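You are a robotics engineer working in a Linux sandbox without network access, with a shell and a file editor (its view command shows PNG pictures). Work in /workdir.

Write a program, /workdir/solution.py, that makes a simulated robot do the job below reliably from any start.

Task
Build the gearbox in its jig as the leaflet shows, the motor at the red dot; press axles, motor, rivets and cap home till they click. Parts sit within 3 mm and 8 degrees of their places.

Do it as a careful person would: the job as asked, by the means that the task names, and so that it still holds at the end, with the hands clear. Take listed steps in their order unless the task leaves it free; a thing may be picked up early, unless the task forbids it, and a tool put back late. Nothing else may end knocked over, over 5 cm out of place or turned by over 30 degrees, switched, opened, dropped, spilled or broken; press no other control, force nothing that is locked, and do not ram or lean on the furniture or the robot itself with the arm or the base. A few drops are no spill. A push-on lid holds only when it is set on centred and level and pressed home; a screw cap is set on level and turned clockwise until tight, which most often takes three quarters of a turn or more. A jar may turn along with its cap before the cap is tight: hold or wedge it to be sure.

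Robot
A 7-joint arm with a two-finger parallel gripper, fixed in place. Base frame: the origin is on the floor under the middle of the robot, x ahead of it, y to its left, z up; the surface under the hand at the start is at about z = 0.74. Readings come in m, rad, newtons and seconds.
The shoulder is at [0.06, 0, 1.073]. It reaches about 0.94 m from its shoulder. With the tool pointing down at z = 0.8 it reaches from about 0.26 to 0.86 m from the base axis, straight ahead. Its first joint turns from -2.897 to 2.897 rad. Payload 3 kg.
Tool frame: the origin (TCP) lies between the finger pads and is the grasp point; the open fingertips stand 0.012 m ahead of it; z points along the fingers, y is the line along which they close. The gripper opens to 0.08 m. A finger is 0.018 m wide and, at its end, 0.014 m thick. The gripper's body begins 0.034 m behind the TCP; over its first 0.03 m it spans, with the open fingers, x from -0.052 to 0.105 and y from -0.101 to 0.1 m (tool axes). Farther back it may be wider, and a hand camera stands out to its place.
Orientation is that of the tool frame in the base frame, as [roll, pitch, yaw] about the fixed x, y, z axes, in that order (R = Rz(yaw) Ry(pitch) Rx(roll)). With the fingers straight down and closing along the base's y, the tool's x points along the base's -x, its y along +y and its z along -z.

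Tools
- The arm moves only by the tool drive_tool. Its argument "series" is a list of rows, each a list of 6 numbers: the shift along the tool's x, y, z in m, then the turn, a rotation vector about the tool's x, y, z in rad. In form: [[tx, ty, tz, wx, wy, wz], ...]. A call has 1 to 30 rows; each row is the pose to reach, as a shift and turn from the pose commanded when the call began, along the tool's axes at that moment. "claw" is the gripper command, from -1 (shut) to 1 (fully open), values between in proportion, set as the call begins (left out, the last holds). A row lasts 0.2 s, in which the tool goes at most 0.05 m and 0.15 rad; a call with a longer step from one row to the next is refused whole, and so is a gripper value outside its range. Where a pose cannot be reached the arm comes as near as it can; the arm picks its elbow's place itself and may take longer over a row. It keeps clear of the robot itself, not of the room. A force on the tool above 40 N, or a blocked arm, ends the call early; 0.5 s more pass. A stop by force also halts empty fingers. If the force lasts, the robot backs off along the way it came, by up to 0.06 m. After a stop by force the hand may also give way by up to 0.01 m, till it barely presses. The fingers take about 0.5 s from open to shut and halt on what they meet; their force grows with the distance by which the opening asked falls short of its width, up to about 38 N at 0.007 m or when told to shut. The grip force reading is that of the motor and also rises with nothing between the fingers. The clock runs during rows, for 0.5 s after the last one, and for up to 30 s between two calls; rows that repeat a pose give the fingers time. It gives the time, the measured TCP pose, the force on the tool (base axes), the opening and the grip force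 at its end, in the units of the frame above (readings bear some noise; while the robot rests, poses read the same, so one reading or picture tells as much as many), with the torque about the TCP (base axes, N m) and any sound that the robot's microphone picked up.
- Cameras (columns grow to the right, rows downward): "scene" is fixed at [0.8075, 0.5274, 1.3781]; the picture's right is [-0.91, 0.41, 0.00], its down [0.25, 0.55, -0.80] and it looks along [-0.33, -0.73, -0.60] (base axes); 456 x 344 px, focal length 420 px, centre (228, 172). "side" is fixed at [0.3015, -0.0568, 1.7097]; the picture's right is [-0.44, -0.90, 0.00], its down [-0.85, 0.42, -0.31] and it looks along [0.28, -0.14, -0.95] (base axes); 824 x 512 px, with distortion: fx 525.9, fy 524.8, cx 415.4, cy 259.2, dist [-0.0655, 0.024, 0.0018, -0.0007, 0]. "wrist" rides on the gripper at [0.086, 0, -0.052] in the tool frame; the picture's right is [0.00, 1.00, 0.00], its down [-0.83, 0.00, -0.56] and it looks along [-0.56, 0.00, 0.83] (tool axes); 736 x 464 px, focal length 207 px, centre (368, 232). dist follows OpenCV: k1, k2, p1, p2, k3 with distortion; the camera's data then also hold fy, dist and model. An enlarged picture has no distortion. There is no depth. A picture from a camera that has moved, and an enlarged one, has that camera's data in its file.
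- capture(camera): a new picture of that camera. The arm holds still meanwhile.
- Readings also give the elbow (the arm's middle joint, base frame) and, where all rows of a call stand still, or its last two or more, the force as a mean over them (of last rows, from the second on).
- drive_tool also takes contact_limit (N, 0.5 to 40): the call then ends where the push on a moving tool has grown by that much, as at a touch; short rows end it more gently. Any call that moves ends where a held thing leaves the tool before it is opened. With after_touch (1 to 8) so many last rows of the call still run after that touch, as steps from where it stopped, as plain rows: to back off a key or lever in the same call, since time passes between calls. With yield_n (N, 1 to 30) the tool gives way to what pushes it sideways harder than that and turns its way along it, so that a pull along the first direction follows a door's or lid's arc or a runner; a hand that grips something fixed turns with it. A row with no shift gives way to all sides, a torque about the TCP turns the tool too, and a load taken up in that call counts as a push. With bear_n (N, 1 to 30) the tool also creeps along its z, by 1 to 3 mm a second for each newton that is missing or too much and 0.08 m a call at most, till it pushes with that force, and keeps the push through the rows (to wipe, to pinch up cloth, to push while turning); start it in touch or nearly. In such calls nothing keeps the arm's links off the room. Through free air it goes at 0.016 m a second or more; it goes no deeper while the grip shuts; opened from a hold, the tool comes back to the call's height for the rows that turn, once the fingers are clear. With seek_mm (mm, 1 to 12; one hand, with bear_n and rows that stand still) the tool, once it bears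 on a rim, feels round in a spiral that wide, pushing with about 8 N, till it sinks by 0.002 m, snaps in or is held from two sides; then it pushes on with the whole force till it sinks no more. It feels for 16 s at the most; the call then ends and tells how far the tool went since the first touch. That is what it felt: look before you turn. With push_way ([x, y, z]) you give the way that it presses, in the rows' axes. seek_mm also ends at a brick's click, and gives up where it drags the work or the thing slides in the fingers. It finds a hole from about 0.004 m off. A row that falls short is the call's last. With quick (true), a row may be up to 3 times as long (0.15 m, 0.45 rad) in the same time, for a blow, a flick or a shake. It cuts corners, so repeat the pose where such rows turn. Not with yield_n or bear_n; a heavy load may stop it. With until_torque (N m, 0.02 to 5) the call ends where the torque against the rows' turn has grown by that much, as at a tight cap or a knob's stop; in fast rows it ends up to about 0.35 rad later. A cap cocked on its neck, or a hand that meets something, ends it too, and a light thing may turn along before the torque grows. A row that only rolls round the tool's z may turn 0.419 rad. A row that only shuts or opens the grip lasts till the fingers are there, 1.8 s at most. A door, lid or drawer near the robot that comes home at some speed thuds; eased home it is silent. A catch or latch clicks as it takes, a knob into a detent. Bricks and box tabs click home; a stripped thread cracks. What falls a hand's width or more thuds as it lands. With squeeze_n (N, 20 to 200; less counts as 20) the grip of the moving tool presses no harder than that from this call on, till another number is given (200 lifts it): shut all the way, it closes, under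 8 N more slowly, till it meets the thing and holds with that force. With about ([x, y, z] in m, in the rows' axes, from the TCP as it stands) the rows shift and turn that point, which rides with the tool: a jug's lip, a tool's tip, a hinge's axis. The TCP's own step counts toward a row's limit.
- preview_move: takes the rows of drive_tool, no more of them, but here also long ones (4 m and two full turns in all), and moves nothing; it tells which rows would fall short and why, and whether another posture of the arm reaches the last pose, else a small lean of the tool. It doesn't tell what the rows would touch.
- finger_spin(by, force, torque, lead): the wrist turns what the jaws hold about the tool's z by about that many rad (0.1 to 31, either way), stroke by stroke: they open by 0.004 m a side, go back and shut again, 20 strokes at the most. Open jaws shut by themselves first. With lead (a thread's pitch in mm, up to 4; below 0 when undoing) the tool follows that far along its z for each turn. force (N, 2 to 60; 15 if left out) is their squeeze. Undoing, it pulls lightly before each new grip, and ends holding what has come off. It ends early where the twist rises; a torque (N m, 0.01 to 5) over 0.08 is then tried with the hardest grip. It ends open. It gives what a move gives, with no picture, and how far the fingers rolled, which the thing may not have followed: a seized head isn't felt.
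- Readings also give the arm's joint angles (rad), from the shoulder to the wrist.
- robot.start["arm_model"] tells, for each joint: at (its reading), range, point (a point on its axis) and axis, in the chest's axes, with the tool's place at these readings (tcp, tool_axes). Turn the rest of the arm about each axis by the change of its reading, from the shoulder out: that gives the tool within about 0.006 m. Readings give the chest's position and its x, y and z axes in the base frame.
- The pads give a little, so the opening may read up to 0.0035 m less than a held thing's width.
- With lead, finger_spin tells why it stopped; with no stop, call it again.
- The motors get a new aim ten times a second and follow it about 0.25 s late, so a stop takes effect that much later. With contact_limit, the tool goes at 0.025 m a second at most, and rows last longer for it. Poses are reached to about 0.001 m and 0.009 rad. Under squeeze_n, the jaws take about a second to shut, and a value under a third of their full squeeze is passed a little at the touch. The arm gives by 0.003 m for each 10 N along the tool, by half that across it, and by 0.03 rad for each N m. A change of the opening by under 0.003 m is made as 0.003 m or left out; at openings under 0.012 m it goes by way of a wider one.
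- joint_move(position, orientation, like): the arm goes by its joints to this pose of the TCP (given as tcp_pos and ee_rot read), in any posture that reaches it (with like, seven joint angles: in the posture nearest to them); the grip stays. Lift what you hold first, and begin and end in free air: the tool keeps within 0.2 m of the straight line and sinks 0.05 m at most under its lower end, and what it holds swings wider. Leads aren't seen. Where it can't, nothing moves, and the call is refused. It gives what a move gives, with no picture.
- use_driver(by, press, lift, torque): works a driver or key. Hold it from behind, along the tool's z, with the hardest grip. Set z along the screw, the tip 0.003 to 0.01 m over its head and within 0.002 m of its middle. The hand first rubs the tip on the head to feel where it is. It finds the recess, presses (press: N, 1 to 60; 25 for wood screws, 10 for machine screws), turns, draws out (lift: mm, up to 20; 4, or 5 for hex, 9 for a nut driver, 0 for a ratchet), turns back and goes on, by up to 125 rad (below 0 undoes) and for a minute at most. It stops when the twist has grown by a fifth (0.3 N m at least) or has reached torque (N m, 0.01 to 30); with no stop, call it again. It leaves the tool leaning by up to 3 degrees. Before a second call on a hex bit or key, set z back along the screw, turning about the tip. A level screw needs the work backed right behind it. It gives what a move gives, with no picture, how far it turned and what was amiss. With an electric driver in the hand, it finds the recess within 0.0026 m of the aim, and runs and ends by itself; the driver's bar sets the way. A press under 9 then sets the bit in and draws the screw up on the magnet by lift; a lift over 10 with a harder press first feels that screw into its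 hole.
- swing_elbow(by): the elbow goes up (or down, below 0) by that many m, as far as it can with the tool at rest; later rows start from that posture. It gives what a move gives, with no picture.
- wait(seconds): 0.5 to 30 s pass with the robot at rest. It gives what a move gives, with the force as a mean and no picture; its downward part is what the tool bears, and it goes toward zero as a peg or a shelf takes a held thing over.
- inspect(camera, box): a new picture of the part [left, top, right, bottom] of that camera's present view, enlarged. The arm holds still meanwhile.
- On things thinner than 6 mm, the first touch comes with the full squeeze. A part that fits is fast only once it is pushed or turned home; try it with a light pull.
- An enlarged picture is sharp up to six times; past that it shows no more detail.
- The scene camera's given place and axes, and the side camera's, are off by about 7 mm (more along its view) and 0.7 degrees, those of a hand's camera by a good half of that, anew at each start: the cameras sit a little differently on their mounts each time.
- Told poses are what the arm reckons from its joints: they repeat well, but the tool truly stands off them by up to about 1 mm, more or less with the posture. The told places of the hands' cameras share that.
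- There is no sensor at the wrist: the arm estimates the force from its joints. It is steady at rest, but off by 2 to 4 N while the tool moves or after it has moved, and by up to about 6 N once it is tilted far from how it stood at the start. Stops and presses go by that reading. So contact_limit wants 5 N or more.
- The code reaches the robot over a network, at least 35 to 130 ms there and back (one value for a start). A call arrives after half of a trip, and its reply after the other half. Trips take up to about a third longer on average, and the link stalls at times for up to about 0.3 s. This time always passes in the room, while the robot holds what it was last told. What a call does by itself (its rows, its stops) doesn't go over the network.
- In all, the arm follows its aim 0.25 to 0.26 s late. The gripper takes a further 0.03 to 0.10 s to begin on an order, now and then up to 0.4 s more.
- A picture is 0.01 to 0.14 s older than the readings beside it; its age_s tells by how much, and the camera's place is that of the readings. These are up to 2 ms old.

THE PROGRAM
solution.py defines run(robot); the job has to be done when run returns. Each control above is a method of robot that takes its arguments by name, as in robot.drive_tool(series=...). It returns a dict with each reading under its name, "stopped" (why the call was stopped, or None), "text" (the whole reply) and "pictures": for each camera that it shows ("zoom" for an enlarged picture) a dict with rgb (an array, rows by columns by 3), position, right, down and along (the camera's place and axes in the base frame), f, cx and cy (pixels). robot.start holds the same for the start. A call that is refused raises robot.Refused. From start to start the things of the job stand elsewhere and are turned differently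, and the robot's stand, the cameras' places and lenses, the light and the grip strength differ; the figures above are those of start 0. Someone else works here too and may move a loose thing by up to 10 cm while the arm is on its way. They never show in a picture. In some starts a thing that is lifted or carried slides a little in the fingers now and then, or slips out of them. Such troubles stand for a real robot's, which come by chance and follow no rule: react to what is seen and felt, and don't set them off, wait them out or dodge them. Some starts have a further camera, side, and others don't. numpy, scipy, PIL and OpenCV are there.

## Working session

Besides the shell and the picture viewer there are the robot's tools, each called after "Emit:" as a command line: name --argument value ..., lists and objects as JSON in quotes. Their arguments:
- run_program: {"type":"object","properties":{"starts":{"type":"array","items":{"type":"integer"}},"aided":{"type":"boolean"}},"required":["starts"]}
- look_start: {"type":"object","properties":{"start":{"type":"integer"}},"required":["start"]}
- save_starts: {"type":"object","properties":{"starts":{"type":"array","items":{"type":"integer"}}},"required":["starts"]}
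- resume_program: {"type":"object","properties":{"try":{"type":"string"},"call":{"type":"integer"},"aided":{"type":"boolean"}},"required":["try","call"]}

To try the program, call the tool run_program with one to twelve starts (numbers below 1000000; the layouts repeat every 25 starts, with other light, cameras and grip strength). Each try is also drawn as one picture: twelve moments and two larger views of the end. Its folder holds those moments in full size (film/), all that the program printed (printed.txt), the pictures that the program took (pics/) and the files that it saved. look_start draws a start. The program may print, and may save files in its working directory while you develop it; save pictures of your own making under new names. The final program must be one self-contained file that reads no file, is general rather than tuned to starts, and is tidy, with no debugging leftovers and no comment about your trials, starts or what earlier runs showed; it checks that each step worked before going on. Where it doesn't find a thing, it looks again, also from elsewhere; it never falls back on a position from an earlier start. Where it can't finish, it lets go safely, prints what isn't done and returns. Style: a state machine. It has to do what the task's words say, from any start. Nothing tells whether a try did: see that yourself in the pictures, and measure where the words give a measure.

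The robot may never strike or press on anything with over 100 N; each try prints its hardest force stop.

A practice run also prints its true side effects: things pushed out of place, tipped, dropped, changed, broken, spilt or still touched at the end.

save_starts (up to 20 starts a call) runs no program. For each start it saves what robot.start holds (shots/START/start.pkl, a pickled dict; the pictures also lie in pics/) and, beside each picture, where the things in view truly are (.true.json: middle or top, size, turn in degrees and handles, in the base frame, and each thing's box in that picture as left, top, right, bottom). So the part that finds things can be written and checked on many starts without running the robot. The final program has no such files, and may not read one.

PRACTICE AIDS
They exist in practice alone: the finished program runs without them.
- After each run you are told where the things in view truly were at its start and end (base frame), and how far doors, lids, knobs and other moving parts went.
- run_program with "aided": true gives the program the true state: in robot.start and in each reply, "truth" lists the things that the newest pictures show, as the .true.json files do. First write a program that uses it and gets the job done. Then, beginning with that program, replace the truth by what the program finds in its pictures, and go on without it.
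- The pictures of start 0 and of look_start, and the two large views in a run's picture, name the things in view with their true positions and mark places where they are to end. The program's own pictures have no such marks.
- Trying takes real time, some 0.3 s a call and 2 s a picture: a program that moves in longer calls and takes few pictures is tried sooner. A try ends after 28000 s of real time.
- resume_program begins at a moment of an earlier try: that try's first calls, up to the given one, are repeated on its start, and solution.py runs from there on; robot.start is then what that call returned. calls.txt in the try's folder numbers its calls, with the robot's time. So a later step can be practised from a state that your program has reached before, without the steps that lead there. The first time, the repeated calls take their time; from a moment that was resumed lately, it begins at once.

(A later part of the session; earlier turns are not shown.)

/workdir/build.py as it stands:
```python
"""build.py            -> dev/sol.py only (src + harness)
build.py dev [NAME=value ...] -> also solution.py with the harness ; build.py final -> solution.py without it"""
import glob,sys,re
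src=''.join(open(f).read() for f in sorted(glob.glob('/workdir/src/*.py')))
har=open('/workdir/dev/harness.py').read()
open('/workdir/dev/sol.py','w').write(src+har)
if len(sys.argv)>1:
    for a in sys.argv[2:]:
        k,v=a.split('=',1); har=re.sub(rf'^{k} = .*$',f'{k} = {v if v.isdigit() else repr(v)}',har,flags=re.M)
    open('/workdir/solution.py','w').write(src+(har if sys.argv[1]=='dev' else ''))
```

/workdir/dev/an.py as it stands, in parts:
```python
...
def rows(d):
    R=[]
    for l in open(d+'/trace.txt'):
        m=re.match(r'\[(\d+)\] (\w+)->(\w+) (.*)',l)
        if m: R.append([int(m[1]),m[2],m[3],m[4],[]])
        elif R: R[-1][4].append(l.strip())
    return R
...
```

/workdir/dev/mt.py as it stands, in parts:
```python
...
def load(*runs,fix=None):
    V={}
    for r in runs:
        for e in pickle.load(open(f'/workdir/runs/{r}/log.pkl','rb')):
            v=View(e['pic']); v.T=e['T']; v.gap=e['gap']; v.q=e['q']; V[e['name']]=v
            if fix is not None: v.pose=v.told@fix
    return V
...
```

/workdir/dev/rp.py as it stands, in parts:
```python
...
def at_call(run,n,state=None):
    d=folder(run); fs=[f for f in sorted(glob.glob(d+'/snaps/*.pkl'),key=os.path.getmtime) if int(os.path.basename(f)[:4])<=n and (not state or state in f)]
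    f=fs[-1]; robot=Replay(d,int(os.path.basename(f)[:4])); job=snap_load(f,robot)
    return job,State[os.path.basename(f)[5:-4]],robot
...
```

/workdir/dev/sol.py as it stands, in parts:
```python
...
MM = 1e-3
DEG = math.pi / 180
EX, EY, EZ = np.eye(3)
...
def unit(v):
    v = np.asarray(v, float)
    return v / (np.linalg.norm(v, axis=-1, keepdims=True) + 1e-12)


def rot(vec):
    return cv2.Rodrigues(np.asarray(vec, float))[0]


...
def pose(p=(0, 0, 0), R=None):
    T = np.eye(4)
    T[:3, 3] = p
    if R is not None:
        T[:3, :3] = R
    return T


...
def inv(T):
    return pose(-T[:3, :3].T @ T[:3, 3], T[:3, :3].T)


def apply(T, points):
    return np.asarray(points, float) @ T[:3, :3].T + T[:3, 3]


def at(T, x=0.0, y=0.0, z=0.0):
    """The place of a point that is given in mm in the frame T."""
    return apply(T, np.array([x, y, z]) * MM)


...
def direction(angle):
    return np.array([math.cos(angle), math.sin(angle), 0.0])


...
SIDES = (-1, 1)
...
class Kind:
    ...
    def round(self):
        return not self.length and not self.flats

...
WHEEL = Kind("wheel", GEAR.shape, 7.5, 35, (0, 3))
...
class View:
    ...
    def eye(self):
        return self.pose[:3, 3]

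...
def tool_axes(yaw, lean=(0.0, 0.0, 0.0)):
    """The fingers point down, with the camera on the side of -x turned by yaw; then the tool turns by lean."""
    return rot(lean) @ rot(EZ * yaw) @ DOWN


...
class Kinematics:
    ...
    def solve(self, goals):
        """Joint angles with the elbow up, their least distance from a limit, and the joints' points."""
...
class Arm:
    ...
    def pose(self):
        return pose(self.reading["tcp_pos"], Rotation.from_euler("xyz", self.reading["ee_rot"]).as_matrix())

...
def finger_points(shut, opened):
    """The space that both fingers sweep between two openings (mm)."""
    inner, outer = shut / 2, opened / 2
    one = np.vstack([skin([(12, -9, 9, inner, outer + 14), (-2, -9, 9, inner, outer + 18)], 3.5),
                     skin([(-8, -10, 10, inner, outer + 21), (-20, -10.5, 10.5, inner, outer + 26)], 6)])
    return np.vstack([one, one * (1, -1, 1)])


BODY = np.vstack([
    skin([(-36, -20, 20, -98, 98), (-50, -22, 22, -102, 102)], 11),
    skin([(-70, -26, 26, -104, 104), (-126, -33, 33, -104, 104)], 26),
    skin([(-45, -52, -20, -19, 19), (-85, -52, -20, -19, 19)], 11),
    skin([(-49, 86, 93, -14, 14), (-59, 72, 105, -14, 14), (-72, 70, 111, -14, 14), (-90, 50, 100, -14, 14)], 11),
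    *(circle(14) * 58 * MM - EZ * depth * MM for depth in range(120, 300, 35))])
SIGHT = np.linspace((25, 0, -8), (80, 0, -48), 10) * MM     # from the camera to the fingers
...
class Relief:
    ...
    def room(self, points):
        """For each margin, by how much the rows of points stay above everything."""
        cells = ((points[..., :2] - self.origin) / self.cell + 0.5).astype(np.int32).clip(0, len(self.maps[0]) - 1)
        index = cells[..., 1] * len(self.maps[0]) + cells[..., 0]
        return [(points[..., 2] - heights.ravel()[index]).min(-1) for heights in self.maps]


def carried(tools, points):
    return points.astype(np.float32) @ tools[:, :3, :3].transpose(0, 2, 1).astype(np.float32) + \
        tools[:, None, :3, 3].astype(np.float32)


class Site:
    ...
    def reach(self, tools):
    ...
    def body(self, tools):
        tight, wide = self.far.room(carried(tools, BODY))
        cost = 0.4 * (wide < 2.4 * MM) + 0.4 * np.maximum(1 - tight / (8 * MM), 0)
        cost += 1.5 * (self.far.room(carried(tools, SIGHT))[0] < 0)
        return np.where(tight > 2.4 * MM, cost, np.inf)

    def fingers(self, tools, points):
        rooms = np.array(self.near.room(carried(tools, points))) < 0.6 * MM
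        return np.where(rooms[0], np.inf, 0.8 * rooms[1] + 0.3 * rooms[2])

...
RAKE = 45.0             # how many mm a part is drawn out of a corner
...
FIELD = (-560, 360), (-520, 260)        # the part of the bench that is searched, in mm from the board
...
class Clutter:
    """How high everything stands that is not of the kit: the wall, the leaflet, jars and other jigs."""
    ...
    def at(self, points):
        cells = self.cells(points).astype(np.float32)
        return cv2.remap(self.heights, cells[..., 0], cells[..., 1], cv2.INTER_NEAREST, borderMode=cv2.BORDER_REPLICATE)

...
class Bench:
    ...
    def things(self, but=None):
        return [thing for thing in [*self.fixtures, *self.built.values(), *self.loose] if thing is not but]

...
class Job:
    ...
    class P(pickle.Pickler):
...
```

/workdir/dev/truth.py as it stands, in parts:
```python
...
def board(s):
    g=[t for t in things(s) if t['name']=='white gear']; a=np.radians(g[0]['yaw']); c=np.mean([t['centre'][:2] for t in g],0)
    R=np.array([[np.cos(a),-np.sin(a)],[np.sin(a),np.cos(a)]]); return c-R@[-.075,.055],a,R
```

```bash
cd /workdir/dev && cat > t51.py <<'EOF'
from t50 import *
job7,st,robot=at_call('021_start7',570,'PLAN'); b=job7.bench; b.clutter=Clutter(job7.views,b.board.pose,b.things(),16); p=job7.part
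site=b.site(p.middle,p,reach=160); kind,T=p.kind,p.pose
corners, middle = apply(T, kind.shape.corners), at(T, z=kind.height / 2); fingers = finger_points(80, 80); rows=[];tools=[];sh=[]
print((corners[:,2].min()-b.floor)/MM)
for yaw, side, slant, lean in itertools.product(range(0, 360, 5), SIDES, (0, 5, 10, 15,20), range(-40, 41, 5)):
        R = tool_axes(yaw * DEG) @ rot(EY * lean * DEG) @ rot(EX * side * slant * DEG)
        behind = unit(side * R[:, 1] * (1, 1, 0))
        place = middle + behind * (((corners - middle) @ behind).max() + 3 * MM) - R @ (-lean / 6, side * 40, 12) * MM
        place[2] = corners[:, 2].min() + MM - (fingers @ R[2]).min()
        tools.append(pose(place, R)); rows.append((yaw,side,slant,lean)); sh.append(pose(-behind * RAKE * MM) - np.eye(4))
A=np.array(tools); sh=np.array(sh); q,room,_=b.joints.solve(A); ok=np.where(room>0.04)[0]
t=np.concatenate([site.far.room(carried(A[c],BODY))[0] for c in np.array_split(ok,20)])
for i in np.argsort(-t)[:16]:
    k=ok[i]; print(rows[k],round(room[k],2),round(t[i]/MM),[(site.reach(X)[0].round(1),site.body(X)[0].round(1),site.fingers(X,fingers)[0]) for s in (0,.5,1) for X in [(A[k]+s*sh[k])[None]]])
EOF
python t51.py | sed 's/np.float64//g'
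```

```text
0.5167165387959249
(310, -1, 20, -40) 0.38 -7 [((0.0), (inf), (inf)), ((0.0), (inf), (inf)), ((0.0), (inf), (inf))]
(130, 1, 20, 40) 0.26 -7 [((0.1), (inf), (inf)), ((0.0), (inf), (inf)), ((0.0), (inf), (inf))]
(315, -1, 15, -40) 0.38 -16 [((0.0), (inf), (inf)), ((0.0), (inf), (inf)), ((0.0), (inf), (inf))]
(135, 1, 15, 40) 0.38 -16 [((0.0), (inf), (inf)), ((0.0), (inf), (inf)), ((0.0), (inf), (inf))]
(335, -1, 0, -40) 0.38 -22 [((0.0), (inf), (inf)), ((0.0), (inf), (inf)), ((0.0), (inf), (inf))]
(155, 1, 0, 40) 0.36 -22 [((0.0), (inf), (inf)), ((0.0), (inf), (inf)), ((0.0), (inf), (inf))]
(125, 1, 20, 40) 0.37 -22 [((0.0), (inf), (inf)), ((0.0), (inf), (inf)), ((0.1), (inf), (inf))]
(305, -1, 20, -40) 0.37 -22 [((0.0), (inf), (inf)), ((0.0), (inf), (inf)), ((0.1), (inf), (inf))]
(320, -1, 10, -40) 0.38 -25 [((0.0), (inf), (inf)), ((0.0), (inf), (inf)), ((0.0), (inf), (inf))]
(140, 1, 10, 40) 0.38 -25 [((0.0), (inf), (inf)), ((0.0), (inf), (inf)), ((0.0), (inf), (inf))]
(305, -1, 20, -35) 0.38 -27 [((0.0), (inf), (inf)), ((0.0), (inf), (inf)), ((0.4), (inf), (inf))]
(125, 1, 20, 35) 0.38 -27 [((0.0), (inf), (inf)), ((0.0), (inf), (inf)), ((0.4), (inf), (inf))]
(140, 1, 10, 35) 0.37 -31 [((0.0), (inf), (inf)), ((0.0), (inf), (inf)), ((0.1), (inf), (inf))]
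(320, -1, 10, -35) 0.37 -31 [((0.0), (inf), (inf)), ((0.0), (inf), (inf)), ((0.1), (inf), (inf))]
(130, 1, 15, 40) 0.37 -31 [((0.0), (inf), (inf)), ((0.0), (inf), (inf)), ((0.1), (inf), (inf))]
(310, -1, 15, -40) 0.37 -31 [((0.0), (inf), (inf)), ((0.0), (inf), (inf)), ((0.1), (inf), (inf))]
```

```bash
cd /workdir/dev && python - <<'EOF'
import json
for c in ('scene','wrist','side'):
    try: j=json.load(open(f'/workdir/shots/7/pics/000_{c}.true.json'))
    except Exception as e: print(e); continue
    print([ (t['name'],t['centre'],t['size'],t['yaw']) for t in j['things'] if not any(k in t['name'] for k in ('gear','rivet','axle','sleeve'))], j.keys())
EOF
cat > t52.py <<'EOF'
from t50 import *
from scipy.optimize import minimize
job7,st,robot=at_call('021_start7',570,'PLAN'); b=job7.bench; b.clutter=Clutter(job7.views,b.board.pose,b.things(),16); p=job7.part
h=b.clutter.heights; xs=FIELD[0][0]+4*np.arange(h.shape[1]); ys=FIELD[1][0]+4*np.arange(h.shape[0])
print('wall',xs[np.argmax(h[np.searchsorted(ys,60)]>0.3,0) if 0 else np.where(h[np.searchsorted(ys,60)]>0.39)[0][0]],'foot',ys[np.where((h[:,np.searchsorted(xs,100)]>0)&(ys>0))[0][0]],'right',xs[np.where((h[np.searchsorted(ys,124)]>0)&(xs<240))[0][-1]])
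B=b.board.pose; mid=apply(inv(B),p.middle)/MM; L=32*DEG
def clear(P):
    wall=255-P[...,0]; d=(116-P[...,1])*math.cos(L)+P[...,2]*math.sin(L); e=P[...,0]-138
    leaf=np.where((d>0)&(e>0),np.hypot(d,e),np.maximum(d,e)); return np.minimum(wall,leaf).min(-1)
for mode,opens in (('grasp',(16,30,45,60,76)),):
  for op in opens:
    F=finger_points(op,op); pts=np.vstack([BODY,F]); rows=[];A=[]
    for yaw,side,slant,lean in itertools.product(range(0,360,4),SIDES,(-15,-10,-5,0,5,10,15,20),range(-52,53,4)):
        if abs(lean)<18: continue
        R=tool_axes(yaw*DEG)@rot(EY*lean*DEG)@rot(EX*side*slant*DEG); behind=unit(side*R[:,1]*(1,1,0))
        place=mid*MM+behind*7.5*MM-R@(-lean/6,side*op/2,12)*MM; place[2]=MM-(F@R[2]).min()
        if ((BODY@R[2]).min()+place[2]>3*MM) and (place+R@(-np.sign(lean)*9*MM,side*op/2*MM,12*MM))[2]<6*MM: A.append(pose(place,R)); rows.append((yaw,side,slant,lean))
    A=np.array(A); q,room,_=b.joints.solve(B@A); ok=np.where(room>0.03)[0]
    t=np.concatenate([clear(carried(A[c],pts)/MM) for c in np.array_split(ok,20)])
    print(op,[(rows[ok[i]],round(float(room[ok[i]]),2),round(float(t[i]))) for i in np.argsort(-t)[:6]])
EOF
python t52.py
```

```text
[('blue top plate', [0.496, -0.329, 0.75], [0.136, 0.054, 0.003], -62.0), ('black feed roller', [0.584, -0.177, 0.746], [0.021, 0.021, 0.012], -95.0), ('small motor', [0.752, -0.018, 0.748], [0.015, 0.02, 0.032], 136.0), ('green shaft cap', [0.526, 0.068, 0.744], [0.014, 0.014, 0.009], -58.0)] dict_keys(['time_s', 'things'])
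[('blue top plate', [0.496, -0.329, 0.75], [0.136, 0.054, 0.003], -62.0), ('black feed roller', [0.584, -0.177, 0.746], [0.021, 0.021, 0.012], -95.0), ('small motor', [0.752, -0.018, 0.748], [0.015, 0.02, 0.032], 136.0), ('green shaft cap', [0.526, 0.068, 0.744], [0.014, 0.014, 0.009], -58.0)] dict_keys(['time_s', 'things'])
[('blue top plate', [0.496, -0.329, 0.75], [0.136, 0.054, 0.003], -62.0), ('black feed roller', [0.584, -0.177, 0.746], [0.021, 0.021, 0.012], -95.0), ('small motor', [0.752, -0.018, 0.748], [0.015, 0.02, 0.032], 136.0), ('green shaft cap', [0.526, 0.068, 0.744], [0.014, 0.014, 0.009], -58.0)] dict_keys(['time_s', 'things'])
wall 260 foot 116 right 136
16 [((344, -1, 20, -20), 0.07, 16), ((348, -1, 20, -20), 0.14, 12), ((356, -1, 20, -20), 0.22, 10), ((344, -1, 20, -24), 0.09, 10), ((352, -1, 20, -20), 0.18, 10), ((20, -1, 20, -28), 0.39, 9)]
30 [((24, -1, 20, -32), 0.39, 9), ((208, 1, 20, 48), 0.28, 8), ((24, -1, 20, -28), 0.36, 8), ((204, 1, 20, 40), 0.37, 7), ((356, -1, 20, -20), 0.11, 7), ((208, 1, 20, 44), 0.35, 7)]
45 [((208, 1, 20, 40), 0.37, 9), ((28, -1, 20, -36), 0.38, 9), ((208, 1, 20, 44), 0.34, 8), ((216, 1, 15, 48), 0.3, 8), ((208, 1, 20, 36), 0.38, 7), ((28, -1, 20, -32), 0.38, 7)]
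60 [((212, -1, -5, 48), 0.4, 5), ((28, -1, 20, -32), 0.35, 5), ((32, -1, 20, -32), 0.36, 4), ((212, 1, 20, 32), 0.36, 4), ((208, 1, 20, 32), 0.35, 4), ((32, -1, 20, -28), 0.3, 4)]
76 [((208, -1, -5, 52), 0.43, 5), ((212, -1, 0, 40), 0.42, 3), ((232, -1, 15, 52), 0.41, 3), ((220, -1, 5, 48), 0.42, 3), ((220, -1, 5, 52), 0.41, 2), ((212, -1, -5, 52), 0.4, 2)]
```

```bash
cd /workdir/dev && cat > t52.py <<'EOF'
from t50 import *
job7,st,robot=at_call('021_start7',570,'PLAN'); b=job7.bench; b.clutter=Clutter(job7.views,b.board.pose,b.things(),16); p=job7.part
B=b.board.pose; mid=apply(inv(B),p.middle); L=32*DEG
def clear(P):
    wall=255-P[...,0]; d=(116-P[...,1])*math.cos(L)+P[...,2]*math.sin(L); e=P[...,0]-138
    leaf=np.where((d>0)&(e>0),np.hypot(d,e),np.maximum(d,e)); return np.minimum(wall,leaf).min(-1)
site=b.site(p.middle,p,reach=100)
for op in (0,):
  for ang in (-60,-90,-120,-150,-180):
    d=direction(ang*DEG); F=finger_points(op,op); pts=np.vstack([BODY,F]); rows=[];A=[]
    for yaw,slant,lean in itertools.product(range(0,360,5),range(-25,26,5),range(-50,51,5)):
        R=tool_axes(yaw*DEG)@rot(EY*lean*DEG)@rot(EX*slant*DEG); P=F@R.T; z0=MM-P[:,2].min(); low=P[P[:,2]+z0<5*MM]; c=low.mean(0); under=P[P[:,2]+z0<10*MM]
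        place=mid-c-d*(((under-c)@d).max()+7*MM); place[2]=z0
        if ((BODY@R[2]).min()+place[2]>3*MM): A.append(pose(place,R)); rows.append((yaw,slant,lean))
    A=np.array(A); q,room,_=b.joints.solve(B@A); ok=np.where(room>0.06)[0]
    t=np.concatenate([clear(carried(A[c],pts)/MM) for c in np.array_split(ok,20)])
    print(ang,[(rows[ok[i]],round(float(room[ok[i]]),2),round(float(t[i])),round(float(site.far.room(carried((B@A[ok[i]])[None],BODY))[0][0])/MM)) for i in np.argsort(-t)[:6]])
EOF
python t52.py
```

```text
-60 [((215, 20, 40), 0.31, 4, -368), ((215, 20, 45), 0.28, 3, -36), ((215, 20, 35), 0.27, 2, -369), ((230, 10, 50), 0.25, 1, -356), ((220, 20, 45), 0.2, 1, -367), ((25, -25, -25), 0.16, 1, -41)]
-90 [((215, 20, 45), 0.18, -3, -374), ((210, 20, 40), 0.21, -4, -368), ((215, 20, 40), 0.22, -4, -374), ((210, 20, 35), 0.15, -5, -369), ((220, 15, 45), 0.16, -5, -368), ((220, 15, 40), 0.2, -6, -368)]
-120 [((210, 20, 40), 0.21, -6, -374), ((210, 20, 45), 0.14, -6, -374), ((205, 20, 40), 0.17, -7, -368), ((215, 15, 40), 0.19, -7, -368), ((205, 20, 35), 0.12, -8, -369), ((210, 20, 35), 0.15, -8, -375)]
-150 [((205, 20, 40), 0.25, -2, -374), ((20, -25, -25), 0.07, -3, -379), ((205, 20, 45), 0.19, -3, -374), ((210, 15, 45), 0.21, -4, -368), ((210, 15, 40), 0.23, -4, -368), ((25, -20, -30), 0.13, -5, -375)]
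-180 [((355, -25, -25), 0.08, 9, -26), ((0, -25, -25), 0.14, 9, -10), ((10, -25, -25), 0.17, 6, -23), ((5, -25, -25), 0.16, 6, -26), ((5, -20, -30), 0.07, 0, -53), ((15, -25, -25), 0.16, 0, -379)]
```

```bash
cd /workdir
python build.py dev
```

```text
(no output)
```

Emit:
run_program --starts '[15,16,18,19,20,21]'

```text
start 15: the program ran to its end; ended at 908 s after 468 calls; force stops 0; side effects: none; picture: runs/023_start15/film.png
truly, at the start (base frame, m): grey gear case middle [0.49, 0.358, 0.757], turned -167.0 degrees; white gear middle [0.656, 0.582, 0.758], turned -45.0 degrees; white gear middle [0.691, 0.546, 0.758], turned -45.0 degrees; white gear middle [0.727, 0.511, 0.758], turned -45.0 degrees; orange output gear middle [0.82, 0.416, 0.762], turned 11.0 degrees; long red sleeve middle [0.577, 0.406, 0.748], turned -52.0 degrees; middle yellow sleeve middle [0.745, 0.419, 0.752], turned 108.0 degrees; short blue sleeve middle [0.421, 0.451, 0.744], turned -61.0 degrees; blue top plate middle [0.638, 0.267, 0.75], turned -49.0 degrees; black feed roller middle [0.694, 0.305, 0.746], turned -39.0 degrees; small motor middle [0.569, 0.549, 0.751], turned 135.0 degrees; black push rivet middle [0.663, 0.238, 0.754], turned 26.0 degrees; black push rivet middle [0.789, 0.247, 0.745], turned -82.0 degrees; black push rivet middle [0.666, 0.119, 0.745], turned 48.0 degrees; black push rivet middle [0.678, 0.472, 0.751], turned -83.0 degrees; green shaft cap middle [0.622, 0.385, 0.744], turned 73.0 degrees
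truly, at the end (base frame, m): grey gear case middle [0.44, 0.579, 0.765], turned -45.0 degrees; white gear middle [0.656, 0.582, 0.758], turned -45.0 degrees; white gear middle [0.691, 0.547, 0.758], turned -45.0 degrees; white gear middle [0.726, 0.511, 0.758], turned -45.0 degrees; orange output gear middle [0.82, 0.416, 0.762], turned 11.0 degrees; long red sleeve middle [0.577, 0.406, 0.748], turned -52.0 degrees; middle yellow sleeve middle [0.745, 0.419, 0.752], turned 108.0 degrees; short blue sleeve middle [0.421, 0.451, 0.744], turned -61.0 degrees; blue top plate middle [0.43, 0.313, 0.741], turned 45.0 degrees; black feed roller middle [0.694, 0.305, 0.746], turned -39.0 degrees; steel axle middle [0.466, 0.579, 0.761], turned -67.0 degrees; steel axle middle [0.419, 0.6, 0.769], turned -30.0 degrees; steel axle middle [0.436, 0.583, 0.769], turned -1.0 degrees; steel axle middle [0.453, 0.566, 0.769], turned 14.0 degrees; small motor middle [0.569, 0.55, 0.751], turned 135.0 degrees; black push rivet middle [0.327, 0.498, 0.748], turned 14.0 degrees
Not built in: axle, white gear, white gear, white gear, output gear, motor, red sleeve, yellow sleeve, blue sleeve, plate, rivet, rivet, rivet, rivet, roller, cap
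built 4 cpu 237 {'SEARCH': 10, 'LOCATE': 29, 'PICK': 12, 'PRESS': 3}

start 16: the program ran to its end; ended at 1426 s after 899 calls; force stops 0; side effects: none; picture: runs/023_start16/film.png
truly, at the start (base frame, m): grey gear case middle [0.486, -0.154, 0.757], turned 85.0 degrees; white gear middle [0.775, -0.103, 0.758], turned -90.0 degrees; white gear middle [0.775, -0.153, 0.758], turned -90.0 degrees; white gear middle [0.775, -0.203, 0.758], turned -90.0 degrees; orange output gear middle [0.723, -0.238, 0.762], turned 85.0 degrees; long red sleeve middle [0.646, -0.419, 0.748], turned -94.0 degrees; middle yellow sleeve middle [0.679, -0.414, 0.746], turned 163.0 degrees; short blue sleeve middle [0.442, -0.385, 0.744], turned 60.0 degrees; blue top plate middle [0.559, -0.357, 0.75], turned -97.0 degrees; black feed roller middle [0.572, -0.096, 0.746], turned 67.0 degrees; small motor middle [0.625, -0.071, 0.749], turned -13.0 degrees; black push rivet middle [0.715, -0.334, 0.751], turned 99.0 degrees; black push rivet middle [0.769, -0.011, 0.745], turned -106.0 degrees; black push rivet middle [0.724, -0.422, 0.745], turned -134.0 degrees; black push rivet middle [0.742, -0.318, 0.751], turned 151.0 degrees; green shaft cap middle [0.784, -0.452, 0.744], turned 121.0 degrees
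truly, at the end (base frame, m): grey gear case middle [0.635, 0.042, 0.768], turned -74.0 degrees; white gear middle [0.62, 0.067, 0.763], turned -15.0 degrees; white gear middle [0.633, 0.048, 0.769], turned 1.0 degrees; white gear middle [0.64, 0.025, 0.774], turned -15.0 degrees; orange output gear middle [0.646, 0.003, 0.792], turned 102.0 degrees; long red sleeve middle [0.494, -0.175, 0.748], turned -36.0 degrees; middle yellow sleeve middle [0.679, -0.414, 0.746], turned 163.0 degrees; short blue sleeve middle [0.442, -0.385, 0.744], turned 60.0 degrees; blue top plate middle [0.559, -0.357, 0.75], turned -97.0 degrees; black feed roller middle [0.572, -0.096, 0.746], turned 67.0 degrees; steel axle middle [0.633, 0.048, 0.772], turned -14.0 degrees; steel axle middle [0.64, 0.025, 0.773], turned -14.0 degrees; small motor middle [0.62, 0.093, 0.773], turned -74.0 degrees; black push rivet middle [0.715, -0.335, 0.751], turned 99.0 degrees; black push rivet middle [0.769, -0.011, 0.745], turned -106.0 degrees; black push rivet middle [0.724, -0.422, 0.745], turned -134.0 degrees
Not built in: axle, red sleeve, yellow sleeve, blue sleeve, plate, rivet, rivet, rivet, rivet, roller, cap
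built 9 cpu 225 {'SEARCH': 6, 'LOCATE': 37, 'PICK': 24, 'PRESS': 6}

start 18: the program ran to its end; ended at 1372 s after 749 calls; force stops 2, the hardest at 40 N; side effects: wj rivet3 is still touched; picture: runs/023_start18/film.png
truly, at the start (base frame, m): grey gear case middle [0.44, 0.435, 0.757], turned 127.0 degrees; white gear middle [0.62, 0.617, 0.758], turned -45.0 degrees; white gear middle [0.656, 0.582, 0.758], turned -45.0 degrees; white gear middle [0.691, 0.546, 0.758], turned -45.0 degrees; orange output gear middle [0.716, 0.469, 0.762], turned 103.0 degrees; long red sleeve middle [0.535, 0.451, 0.748], turned -59.0 degrees; middle yellow sleeve middle [0.528, 0.229, 0.746], turned 134.0 degrees; short blue sleeve middle [0.586, 0.397, 0.744], turned -10.0 degrees; blue top plate middle [0.637, 0.269, 0.75], turned -44.0 degrees; black feed roller middle [0.49, 0.655, 0.746], turned 42.0 degrees; small motor middle [0.436, 0.585, 0.756], turned -113.0 degrees; black push rivet middle [0.514, 0.476, 0.745], turned 90.0 degrees; black push rivet middle [0.664, 0.425, 0.751], turned 126.0 degrees; black push rivet middle [0.683, 0.359, 0.751], turned -33.0 degrees; black push rivet middle [0.536, 0.596, 0.745], turned 34.0 degrees; green shaft cap middle [0.854, 0.36, 0.744], turned 91.0 degrees
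truly, at the end (base frame, m): grey gear case middle [0.405, 0.613, 0.765], turned -45.0 degrees; white gear middle [0.384, 0.634, 0.762], turned -24.0 degrees; white gear middle [0.401, 0.618, 0.766], turned 7.0 degrees; white gear middle [0.418, 0.601, 0.77], turned 0.0 degrees; orange output gear middle [0.435, 0.584, 0.786], turned 135.0 degrees; long red sleeve middle [0.384, 0.634, 0.773], turned 67.0 degrees; middle yellow sleeve middle [0.401, 0.618, 0.775], turned -142.0 degrees; short blue sleeve middle [0.418, 0.601, 0.777], turned -56.0 degrees; blue top plate middle [0.406, 0.614, 0.783], turned -45.0 degrees; black feed roller middle [0.49, 0.655, 0.746], turned 42.0 degrees; small motor middle [0.368, 0.651, 0.772], turned -41.0 degrees; black push rivet middle [0.519, 0.476, 0.745], turned 11.0 degrees; black push rivet middle [0.667, 0.421, 0.751], turned -142.0 degrees; black push rivet middle [0.689, 0.356, 0.751], turned 56.0 degrees; black push rivet middle [0.315, 0.513, 0.954], turned 29.0 degrees; green shaft cap middle [0.854, 0.36, 0.744], turned 91.0 degrees
Not built in: rivet, rivet, rivet, rivet, roller, cap
built 14 cpu 219 {'SEARCH': 6, 'LOCATE': 41, 'PICK': 35, 'PRESS': 6}

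start 19: the program ran to its end; ended at 1643 s after 677 calls; force stops 1, the hardest at 40 N; side effects: none; picture: runs/023_start19/film.png
truly, at the start (base frame, m): grey gear case middle [0.39, 0.061, 0.757], turned 32.0 degrees; white gear middle [0.775, -0.002, 0.758], turned -90.0 degrees; white gear middle [0.775, -0.052, 0.758], turned -90.0 degrees; white gear middle [0.775, -0.102, 0.758], turned -90.0 degrees; orange output gear middle [0.764, -0.218, 0.762], turned 81.0 degrees; long red sleeve middle [0.715, 0.088, 0.748], turned -89.0 degrees; middle yellow sleeve middle [0.641, -0.065, 0.752], turned -4.0 degrees; short blue sleeve middle [0.713, -0.085, 0.75], turned -111.0 degrees; blue top plate middle [0.442, -0.191, 0.75], turned -116.0 degrees; black feed roller middle [0.849, -0.308, 0.746], turned 177.0 degrees; small motor middle [0.699, -0.027, 0.754], turned -166.0 degrees; black push rivet middle [0.814, -0.319, 0.745], turned 95.0 degrees; black push rivet middle [0.414, -0.161, 0.745], turned 137.0 degrees; black push rivet middle [0.63, -0.29, 0.745], turned -156.0 degrees; black push rivet middle [0.703, -0.119, 0.751], turned -24.0 degrees; green shaft cap middle [0.525, -0.144, 0.744], turned 137.0 degrees
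truly, at the end (base frame, m): grey gear case middle [0.62, 0.147, 0.765], turned -90.0 degrees; white gear middle [0.621, 0.177, 0.762], turned -45.0 degrees; white gear middle [0.621, 0.153, 0.766], turned -45.0 degrees; white gear middle [0.62, 0.129, 0.77], turned -30.0 degrees; orange output gear middle [0.62, 0.105, 0.786], turned 125.0 degrees; middle yellow sleeve middle [0.62, 0.153, 0.775], turned 42.0 degrees; short blue sleeve middle [0.62, 0.129, 0.777], turned -93.0 degrees; blue top plate middle [0.62, 0.148, 0.783], turned -90.0 degrees; black feed roller middle [0.849, -0.308, 0.746], turned 177.0 degrees; small motor middle [0.62, 0.2, 0.772], turned 92.0 degrees; black push rivet middle [0.837, -0.316, 0.745], turned -173.0 degrees; black push rivet middle [0.641, 0.208, 0.784], turned -90.0 degrees; black push rivet middle [0.599, 0.087, 0.784], turned -138.0 degrees; black push rivet middle [0.599, 0.208, 0.784], turned -135.0 degrees; green shaft cap middle [0.525, -0.144, 0.744], turned 137.0 degrees; grease pot middle [0.77, 0.183, 0.761], turned -78.0 degrees
Not built in: rivet, roller, cap
built 17 cpu 745 {'SEARCH': 6, 'LOCATE': 46, 'PICK': 24, 'PRESS': 8}

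start 20: the program ran to its end; ended at 1212 s after 734 calls; force stops 0; side effects: none; picture: runs/023_start20/film.png
truly, at the start (base frame, m): grey gear case middle [0.342, 0.427, 0.757], turned 2.0 degrees; white gear middle [0.171, 0.785, 0.758], turned 0.0 degrees; white gear middle [0.221, 0.785, 0.758], turned 0.0 degrees; white gear middle [0.271, 0.785, 0.758], turned 0.0 degrees; orange output gear middle [0.358, 0.778, 0.762], turned -158.0 degrees; long red sleeve middle [0.059, 0.695, 0.748], turned -83.0 degrees; middle yellow sleeve middle [0.409, 0.697, 0.752], turned 68.0 degrees; short blue sleeve middle [0.306, 0.62, 0.744], turned 84.0 degrees; blue top plate middle [0.365, 0.557, 0.75], turned -1.0 degrees; black feed roller middle [0.396, 0.732, 0.752], turned -80.0 degrees; small motor middle [0.113, 0.686, 0.748], turned 167.0 degrees; black push rivet middle [0.49, 0.665, 0.745], turned 33.0 degrees; black push rivet middle [0.229, 0.736, 0.751], turned 164.0 degrees; black push rivet middle [0.096, 0.804, 0.745], turned -2.0 degrees; black push rivet middle [0.481, 0.61, 0.745], turned -69.0 degrees; green shaft cap middle [0.47, 0.508, 0.744], turned 149.0 degrees
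truly, at the end (base frame, m): grey gear case middle [0.002, 0.62, 0.765], turned 0.0 degrees; white gear middle [-0.028, 0.62, 0.762], turned 48.0 degrees; white gear middle [-0.004, 0.62, 0.766], turned 59.0 degrees; white gear middle [0.02, 0.62, 0.77], turned 74.0 degrees; orange output gear middle [0.044, 0.62, 0.786], turned -125.0 degrees; long red sleeve middle [-0.028, 0.62, 0.773], turned -46.0 degrees; middle yellow sleeve middle [-0.004, 0.62, 0.775], turned 137.0 degrees; short blue sleeve middle [0.02, 0.62, 0.777], turned 30.0 degrees; blue top plate middle [0.002, 0.62, 0.783], turned 0.0 degrees; black feed roller middle [0.044, 0.62, 0.791], turned -50.0 degrees; steel axle middle [0.02, 0.62, 0.769], turned 62.0 degrees; small motor middle [-0.051, 0.62, 0.772], turned -179.0 degrees; black push rivet middle [0.063, 0.641, 0.784], turned 13.0 degrees; black push rivet middle [-0.058, 0.641, 0.784], turned -163.0 degrees; black push rivet middle [-0.058, 0.599, 0.784], turned 164.0 degrees; black push rivet middle [0.063, 0.599, 0.784], turned -15.0 degrees
The gearbox is built.
built 20 cpu 175 {'SEARCH': 0, 'LOCATE': 28, 'PICK': 34, 'PRESS': 12}

start 21: the program ran to its end; ended at 1271 s after 749 calls; force stops 0; side effects: none; picture: runs/023_start21/film.png
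truly, at the start (base frame, m): grey gear case middle [0.392, -0.027, 0.757], turned 55.0 degrees; white gear middle [0.775, -0.002, 0.758], turned -90.0 degrees; white gear middle [0.775, -0.052, 0.758], turned -90.0 degrees; white gear middle [0.775, -0.102, 0.758], turned -90.0 degrees; orange output gear middle [0.765, -0.221, 0.762], turned -27.0 degrees; long red sleeve middle [0.753, -0.32, 0.748], turned -159.0 degrees; middle yellow sleeve middle [0.722, 0.097, 0.746], turned -62.0 degrees; short blue sleeve middle [0.721, -0.272, 0.75], turned -77.0 degrees; blue top plate middle [0.514, -0.239, 0.75], turned -70.0 degrees; black feed roller middle [0.839, 0.174, 0.746], turned 105.0 degrees; small motor middle [0.73, -0.038, 0.754], turned -148.0 degrees; black push rivet middle [0.716, 0.184, 0.745], turned -160.0 degrees; black push rivet middle [0.69, 0.094, 0.745], turned 172.0 degrees; black push rivet middle [0.514, 0.024, 0.745], turned -126.0 degrees; black push rivet middle [0.6, -0.128, 0.745], turned 101.0 degrees; green shaft cap middle [0.686, -0.107, 0.75], turned 70.0 degrees
truly, at the end (base frame, m): grey gear case middle [0.62, 0.148, 0.765], turned -90.0 degrees; white gear middle [0.62, 0.178, 0.762], turned -44.0 degrees; white gear middle [0.62, 0.154, 0.766], turned -45.0 degrees; white gear middle [0.621, 0.13, 0.77], turned -30.0 degrees; orange output gear middle [0.621, 0.106, 0.786], turned 8.0 degrees; long red sleeve middle [0.62, 0.178, 0.773], turned 54.0 degrees; middle yellow sleeve middle [0.62, 0.154, 0.775], turned -39.0 degrees; short blue sleeve middle [0.62, 0.13, 0.777], turned -10.0 degrees; blue top plate middle [0.62, 0.147, 0.783], turned -90.0 degrees; black feed roller middle [0.621, 0.106, 0.791], turned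 150.0 degrees; steel axle middle [0.62, 0.13, 0.769], turned -45.0 degrees; small motor middle [0.62, 0.201, 0.772], turned 93.0 degrees; black push rivet middle [0.599, 0.208, 0.784], turned -150.0 degrees; black push rivet middle [0.641, 0.208, 0.784], turned 2.0 degrees; black push rivet middle [0.599, 0.087, 0.784], turned -139.0 degrees; black push rivet middle [0.641, 0.087, 0.784], turned 20.0 degrees
The gearbox is built.
built 20 cpu 176 {'SEARCH': 1, 'LOCATE': 29, 'PICK': 32, 'PRESS': 10}
```

```bash
cd /workdir; cat dev/an.py; for s in 15 16; do python dev/an.py 023_start$s | cut -c1-600; done
```

```text
"an.py run...: one line per pick, with what was unusual"
import sys,glob,re
def rows(d):
    R=[]
    for l in open(d+'/trace.txt'):
        m=re.match(r'\[(\d+)\] (\w+)->(\w+) (.*)',l)
        if m: R.append([int(m[1]),m[2],m[3],m[4],[]])
        elif R: R[-1][4].append(l.strip())
    return R
def num(s): return re.sub(r'\s+',' ',re.sub(r'(\.\d)\d+',r'\1',s)).replace('[ ','[').replace(' ]',']')
def summary(d,lo=0,hi=1e9):
    out=[]; last=None
    for n,a,b,s,sub in rows(d):
        if not lo<=n<=hi: continue
        name=s.split(' b=')[0]; t=' '.join(sub); seat=re.search(r'seat\[(.*?)\]',s); tilt=re.search(r' t(\d+) ',s)
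        if a in('LOCATE',) and (name!=last): out.append(f'\n{n} {name}:'); last=name
        if a=='LOCATE':
            sc=re.findall(r'score=([-\d.]+)',t) or re.findall(r'fit \w+ met=([\d.]+)',t)[-1:] or ['-']
            out.append(f'L{n}({sc[0][1:]} t{tilt[1]})'+('' if b=='PLAN' else '>'+b))
        elif a=='PLAN':
            m=re.search(r'goal=(\w+) cost=([\d.]+).*tilt (\S+)',s); out.append(f'{m[1]}{m[2]},{m[3].replace("->","/")}' if m and b=='PICK' else 'noplan')
        elif a=='PICK':
            if b not in('CARRY','INSERT'): out.append(f"pick{n}>{b}[{' '.join(re.findall(r'met=[\d.]+|stop\w*|row.{12}',t))} {re.search(r'gap=\S+',s)[0]}]")
        elif a=='ALIGN':
            m=re.search(r'hand (\S+) (.*?) d=\[(.*?)\] r=\[(.*?)\]',t); dd=max(abs(float(x)) for x in m[3].split()); rr=max(abs(float(x)) for x in m[4].split()); rg=re.search(r'register met=(\S+)',t)[1]
            if dd>1 or rr>2.5 or float(m[1])<.5 or float(rg)<.45: out.append(f'A{n}(h{m[1][1:]} d{dd:.1f} r{rr:.0f} g{rg[1:]})')
        elif a=='INSERT' and b in('ALIGN','WITHDRAW'): out.append('x')
        elif a=='PRESS':
            F=re.findall(r'F=\[.*?([-\d.]+)\s*\]',t); out.append('P'+(F and str(int(max(map(float,F)))) or ''))
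        elif a=='CHECK' and b!='CHOOSE': out.append(f'C({num(seat[1]) if seat else ""})' +('' if b=='PLAN' else '>'+b))
        elif a=='SEARCH': out.append(f'SEARCH{n}')
        elif b=='SEARCH' and a not in('CHOOSE',): out.append(f'{a}{n}>SEARCH')
        for w in re.findall(r'\b(snap|pop|thud|crack\w*|Traceback|blocked|left the|leaves)\b',t): out.append({'snap':'*'}.get(w,w.upper()+str(n)))
    return ' '.join(out)
if __name__=='__main__':
    args=[a for a in sys.argv[1:] if not a.isdigit() or a.startswith('0')]; lim=[int(a) for a in sys.argv[1:] if a not in args]
    for a in args:
        for d in sorted(glob.glob(f'/workdir/runs/{a}' if '_' in a else f'/workdir/runs/{a}_*')): print('==',d.split('/')[-1],summary(d,*lim))
== 023_start15 
26 case: L26(.75 t0) seat0.1,0/0 CARRY36>SEARCH SEARCH42 L60(.78 t4) seat0.9,12/16 
79 axle: L79(.62 t0) seat0.0,0/0 CARRY89>SEARCH SEARCH95 L113(.39 t90)>CHOOSE L117(.41 t90)>CHOOSE L121(.38 t90)>SEARCH SEARCH125 L143(.46 t90)>CHOOSE L147(.57 t90)>CHOOSE L151(.67 t0) seat0.0,0/0 P16 * L173(.61 t0) seat0.0,0/0 P16 * L198(.59 t0) seat0.0,0/0 P16 * L223(.40 t90)>SEARCH SEARCH227 SEARCH245 L263(.26 t90)>CHOOSE L267(.51 t90)>CHOOSE L271(.10 t0)>CHOOSE L275(.52 t90)>SEARCH SEARCH280 L298(.53 t86) aside16.2,16/16 pick302>LOCATE[met=0.49 gap=34.9] L312(.29 t86)>SEARCH SEARCH316 L334(.47 t90) noplan 
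341 rivet: L341(.87 t113) aside12.7,0/0 
355 axle: L355(.51 t82) aside20.7,15/15 pick362>LOCATE[met=0.40 gap=36.0] L372(.37 t82)>SEARCH SEARCH376 L394(.37 t90)>CHOOSE L398(.37 t58) aside20.1,9/9 pick402>LOCATE[met=0.39 gap=30.0] L409(.37 t62) lying12.4,0/28 pick413>LOCATE[met=0.55 gap=10.0] L421(.49 t62)>SEARCH SEARCH426 L445(.48 t90) noplan 
449 plate: L449(.57 t0) upright3.6,0/0 
463 axle: L463(.14 t90)>SEARCH SEARCH467
== 023_start16 
30 case: L30(.74 t0) seat0.2,0/0 
50 axle: L50(.69 t0) seat0.0,0/0 P15 * L75(.65 t0) seat0.0,0/0 P16 * L100(.65 t0) seat0.0,0/0 P17 * L126(.60 t0) seat0.0,0/0 P15 * 
148 white gear: L148(.83 t0) seat0.6,0/0 L167(.84 t0) seat0.6,0/0 L186(.78 t0) seat0.6,0/0 
205 output gear: L205(.78 t0) seat0.0,0/0 
224 motor: L224(.72 t96) lying10.3,4/10 L238(.75 t90) seat5.7,30/60 C(0.1 0.6 0.6) home0.9,0/0 P18 * 
270 red sleeve: L270(.92 t0) seat0.2,8/8 A282(h.97 d2.8 r1 g.76) POP285 L290(.85 t0) upright3.3,0/0 
304 axle: L304(.37 t0) home0.1,0/0 * P17 C(0.0 0.1 0.0) seat0.1,0/0 A329(h.39 d3.9 r24 g.39) A332(h.61 d0.2 r1 g.26) POP332 x A341(h.47 d2.9 r19 g.27) A348(h.77 d0.5 r3 g.26) x A356(h.77 d0.1 r1 g.27) x A365(h.75 d0.0 r1 g.24) x A374(h.74 d0.0 r0 g.30) x A382(h.78 d0.0 r0 g.32) x A390(h.88 d0.1 r0 g.27) x A398(h.87 d0.1 r0 g.27) x A406(h.84 d0.1 r0 g.28) x A415(h.86 d0.1 r0 g.29) x L430(.62 t0) seat0.1,0/0 A441(h.83 d0.1 r0 g.32) x A449(h.85 d0.1 r0 g.29) x A456(h.87 d0.0 r0 g.28) x A464(h.89 d0.0 r0 g.32) x A473(h.88 d0.0 r0 g.29) x A483(h.88 d0.0 r0 g.29) x A492(h.86 d0.0 r0 g.28) x A501(h.8
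```

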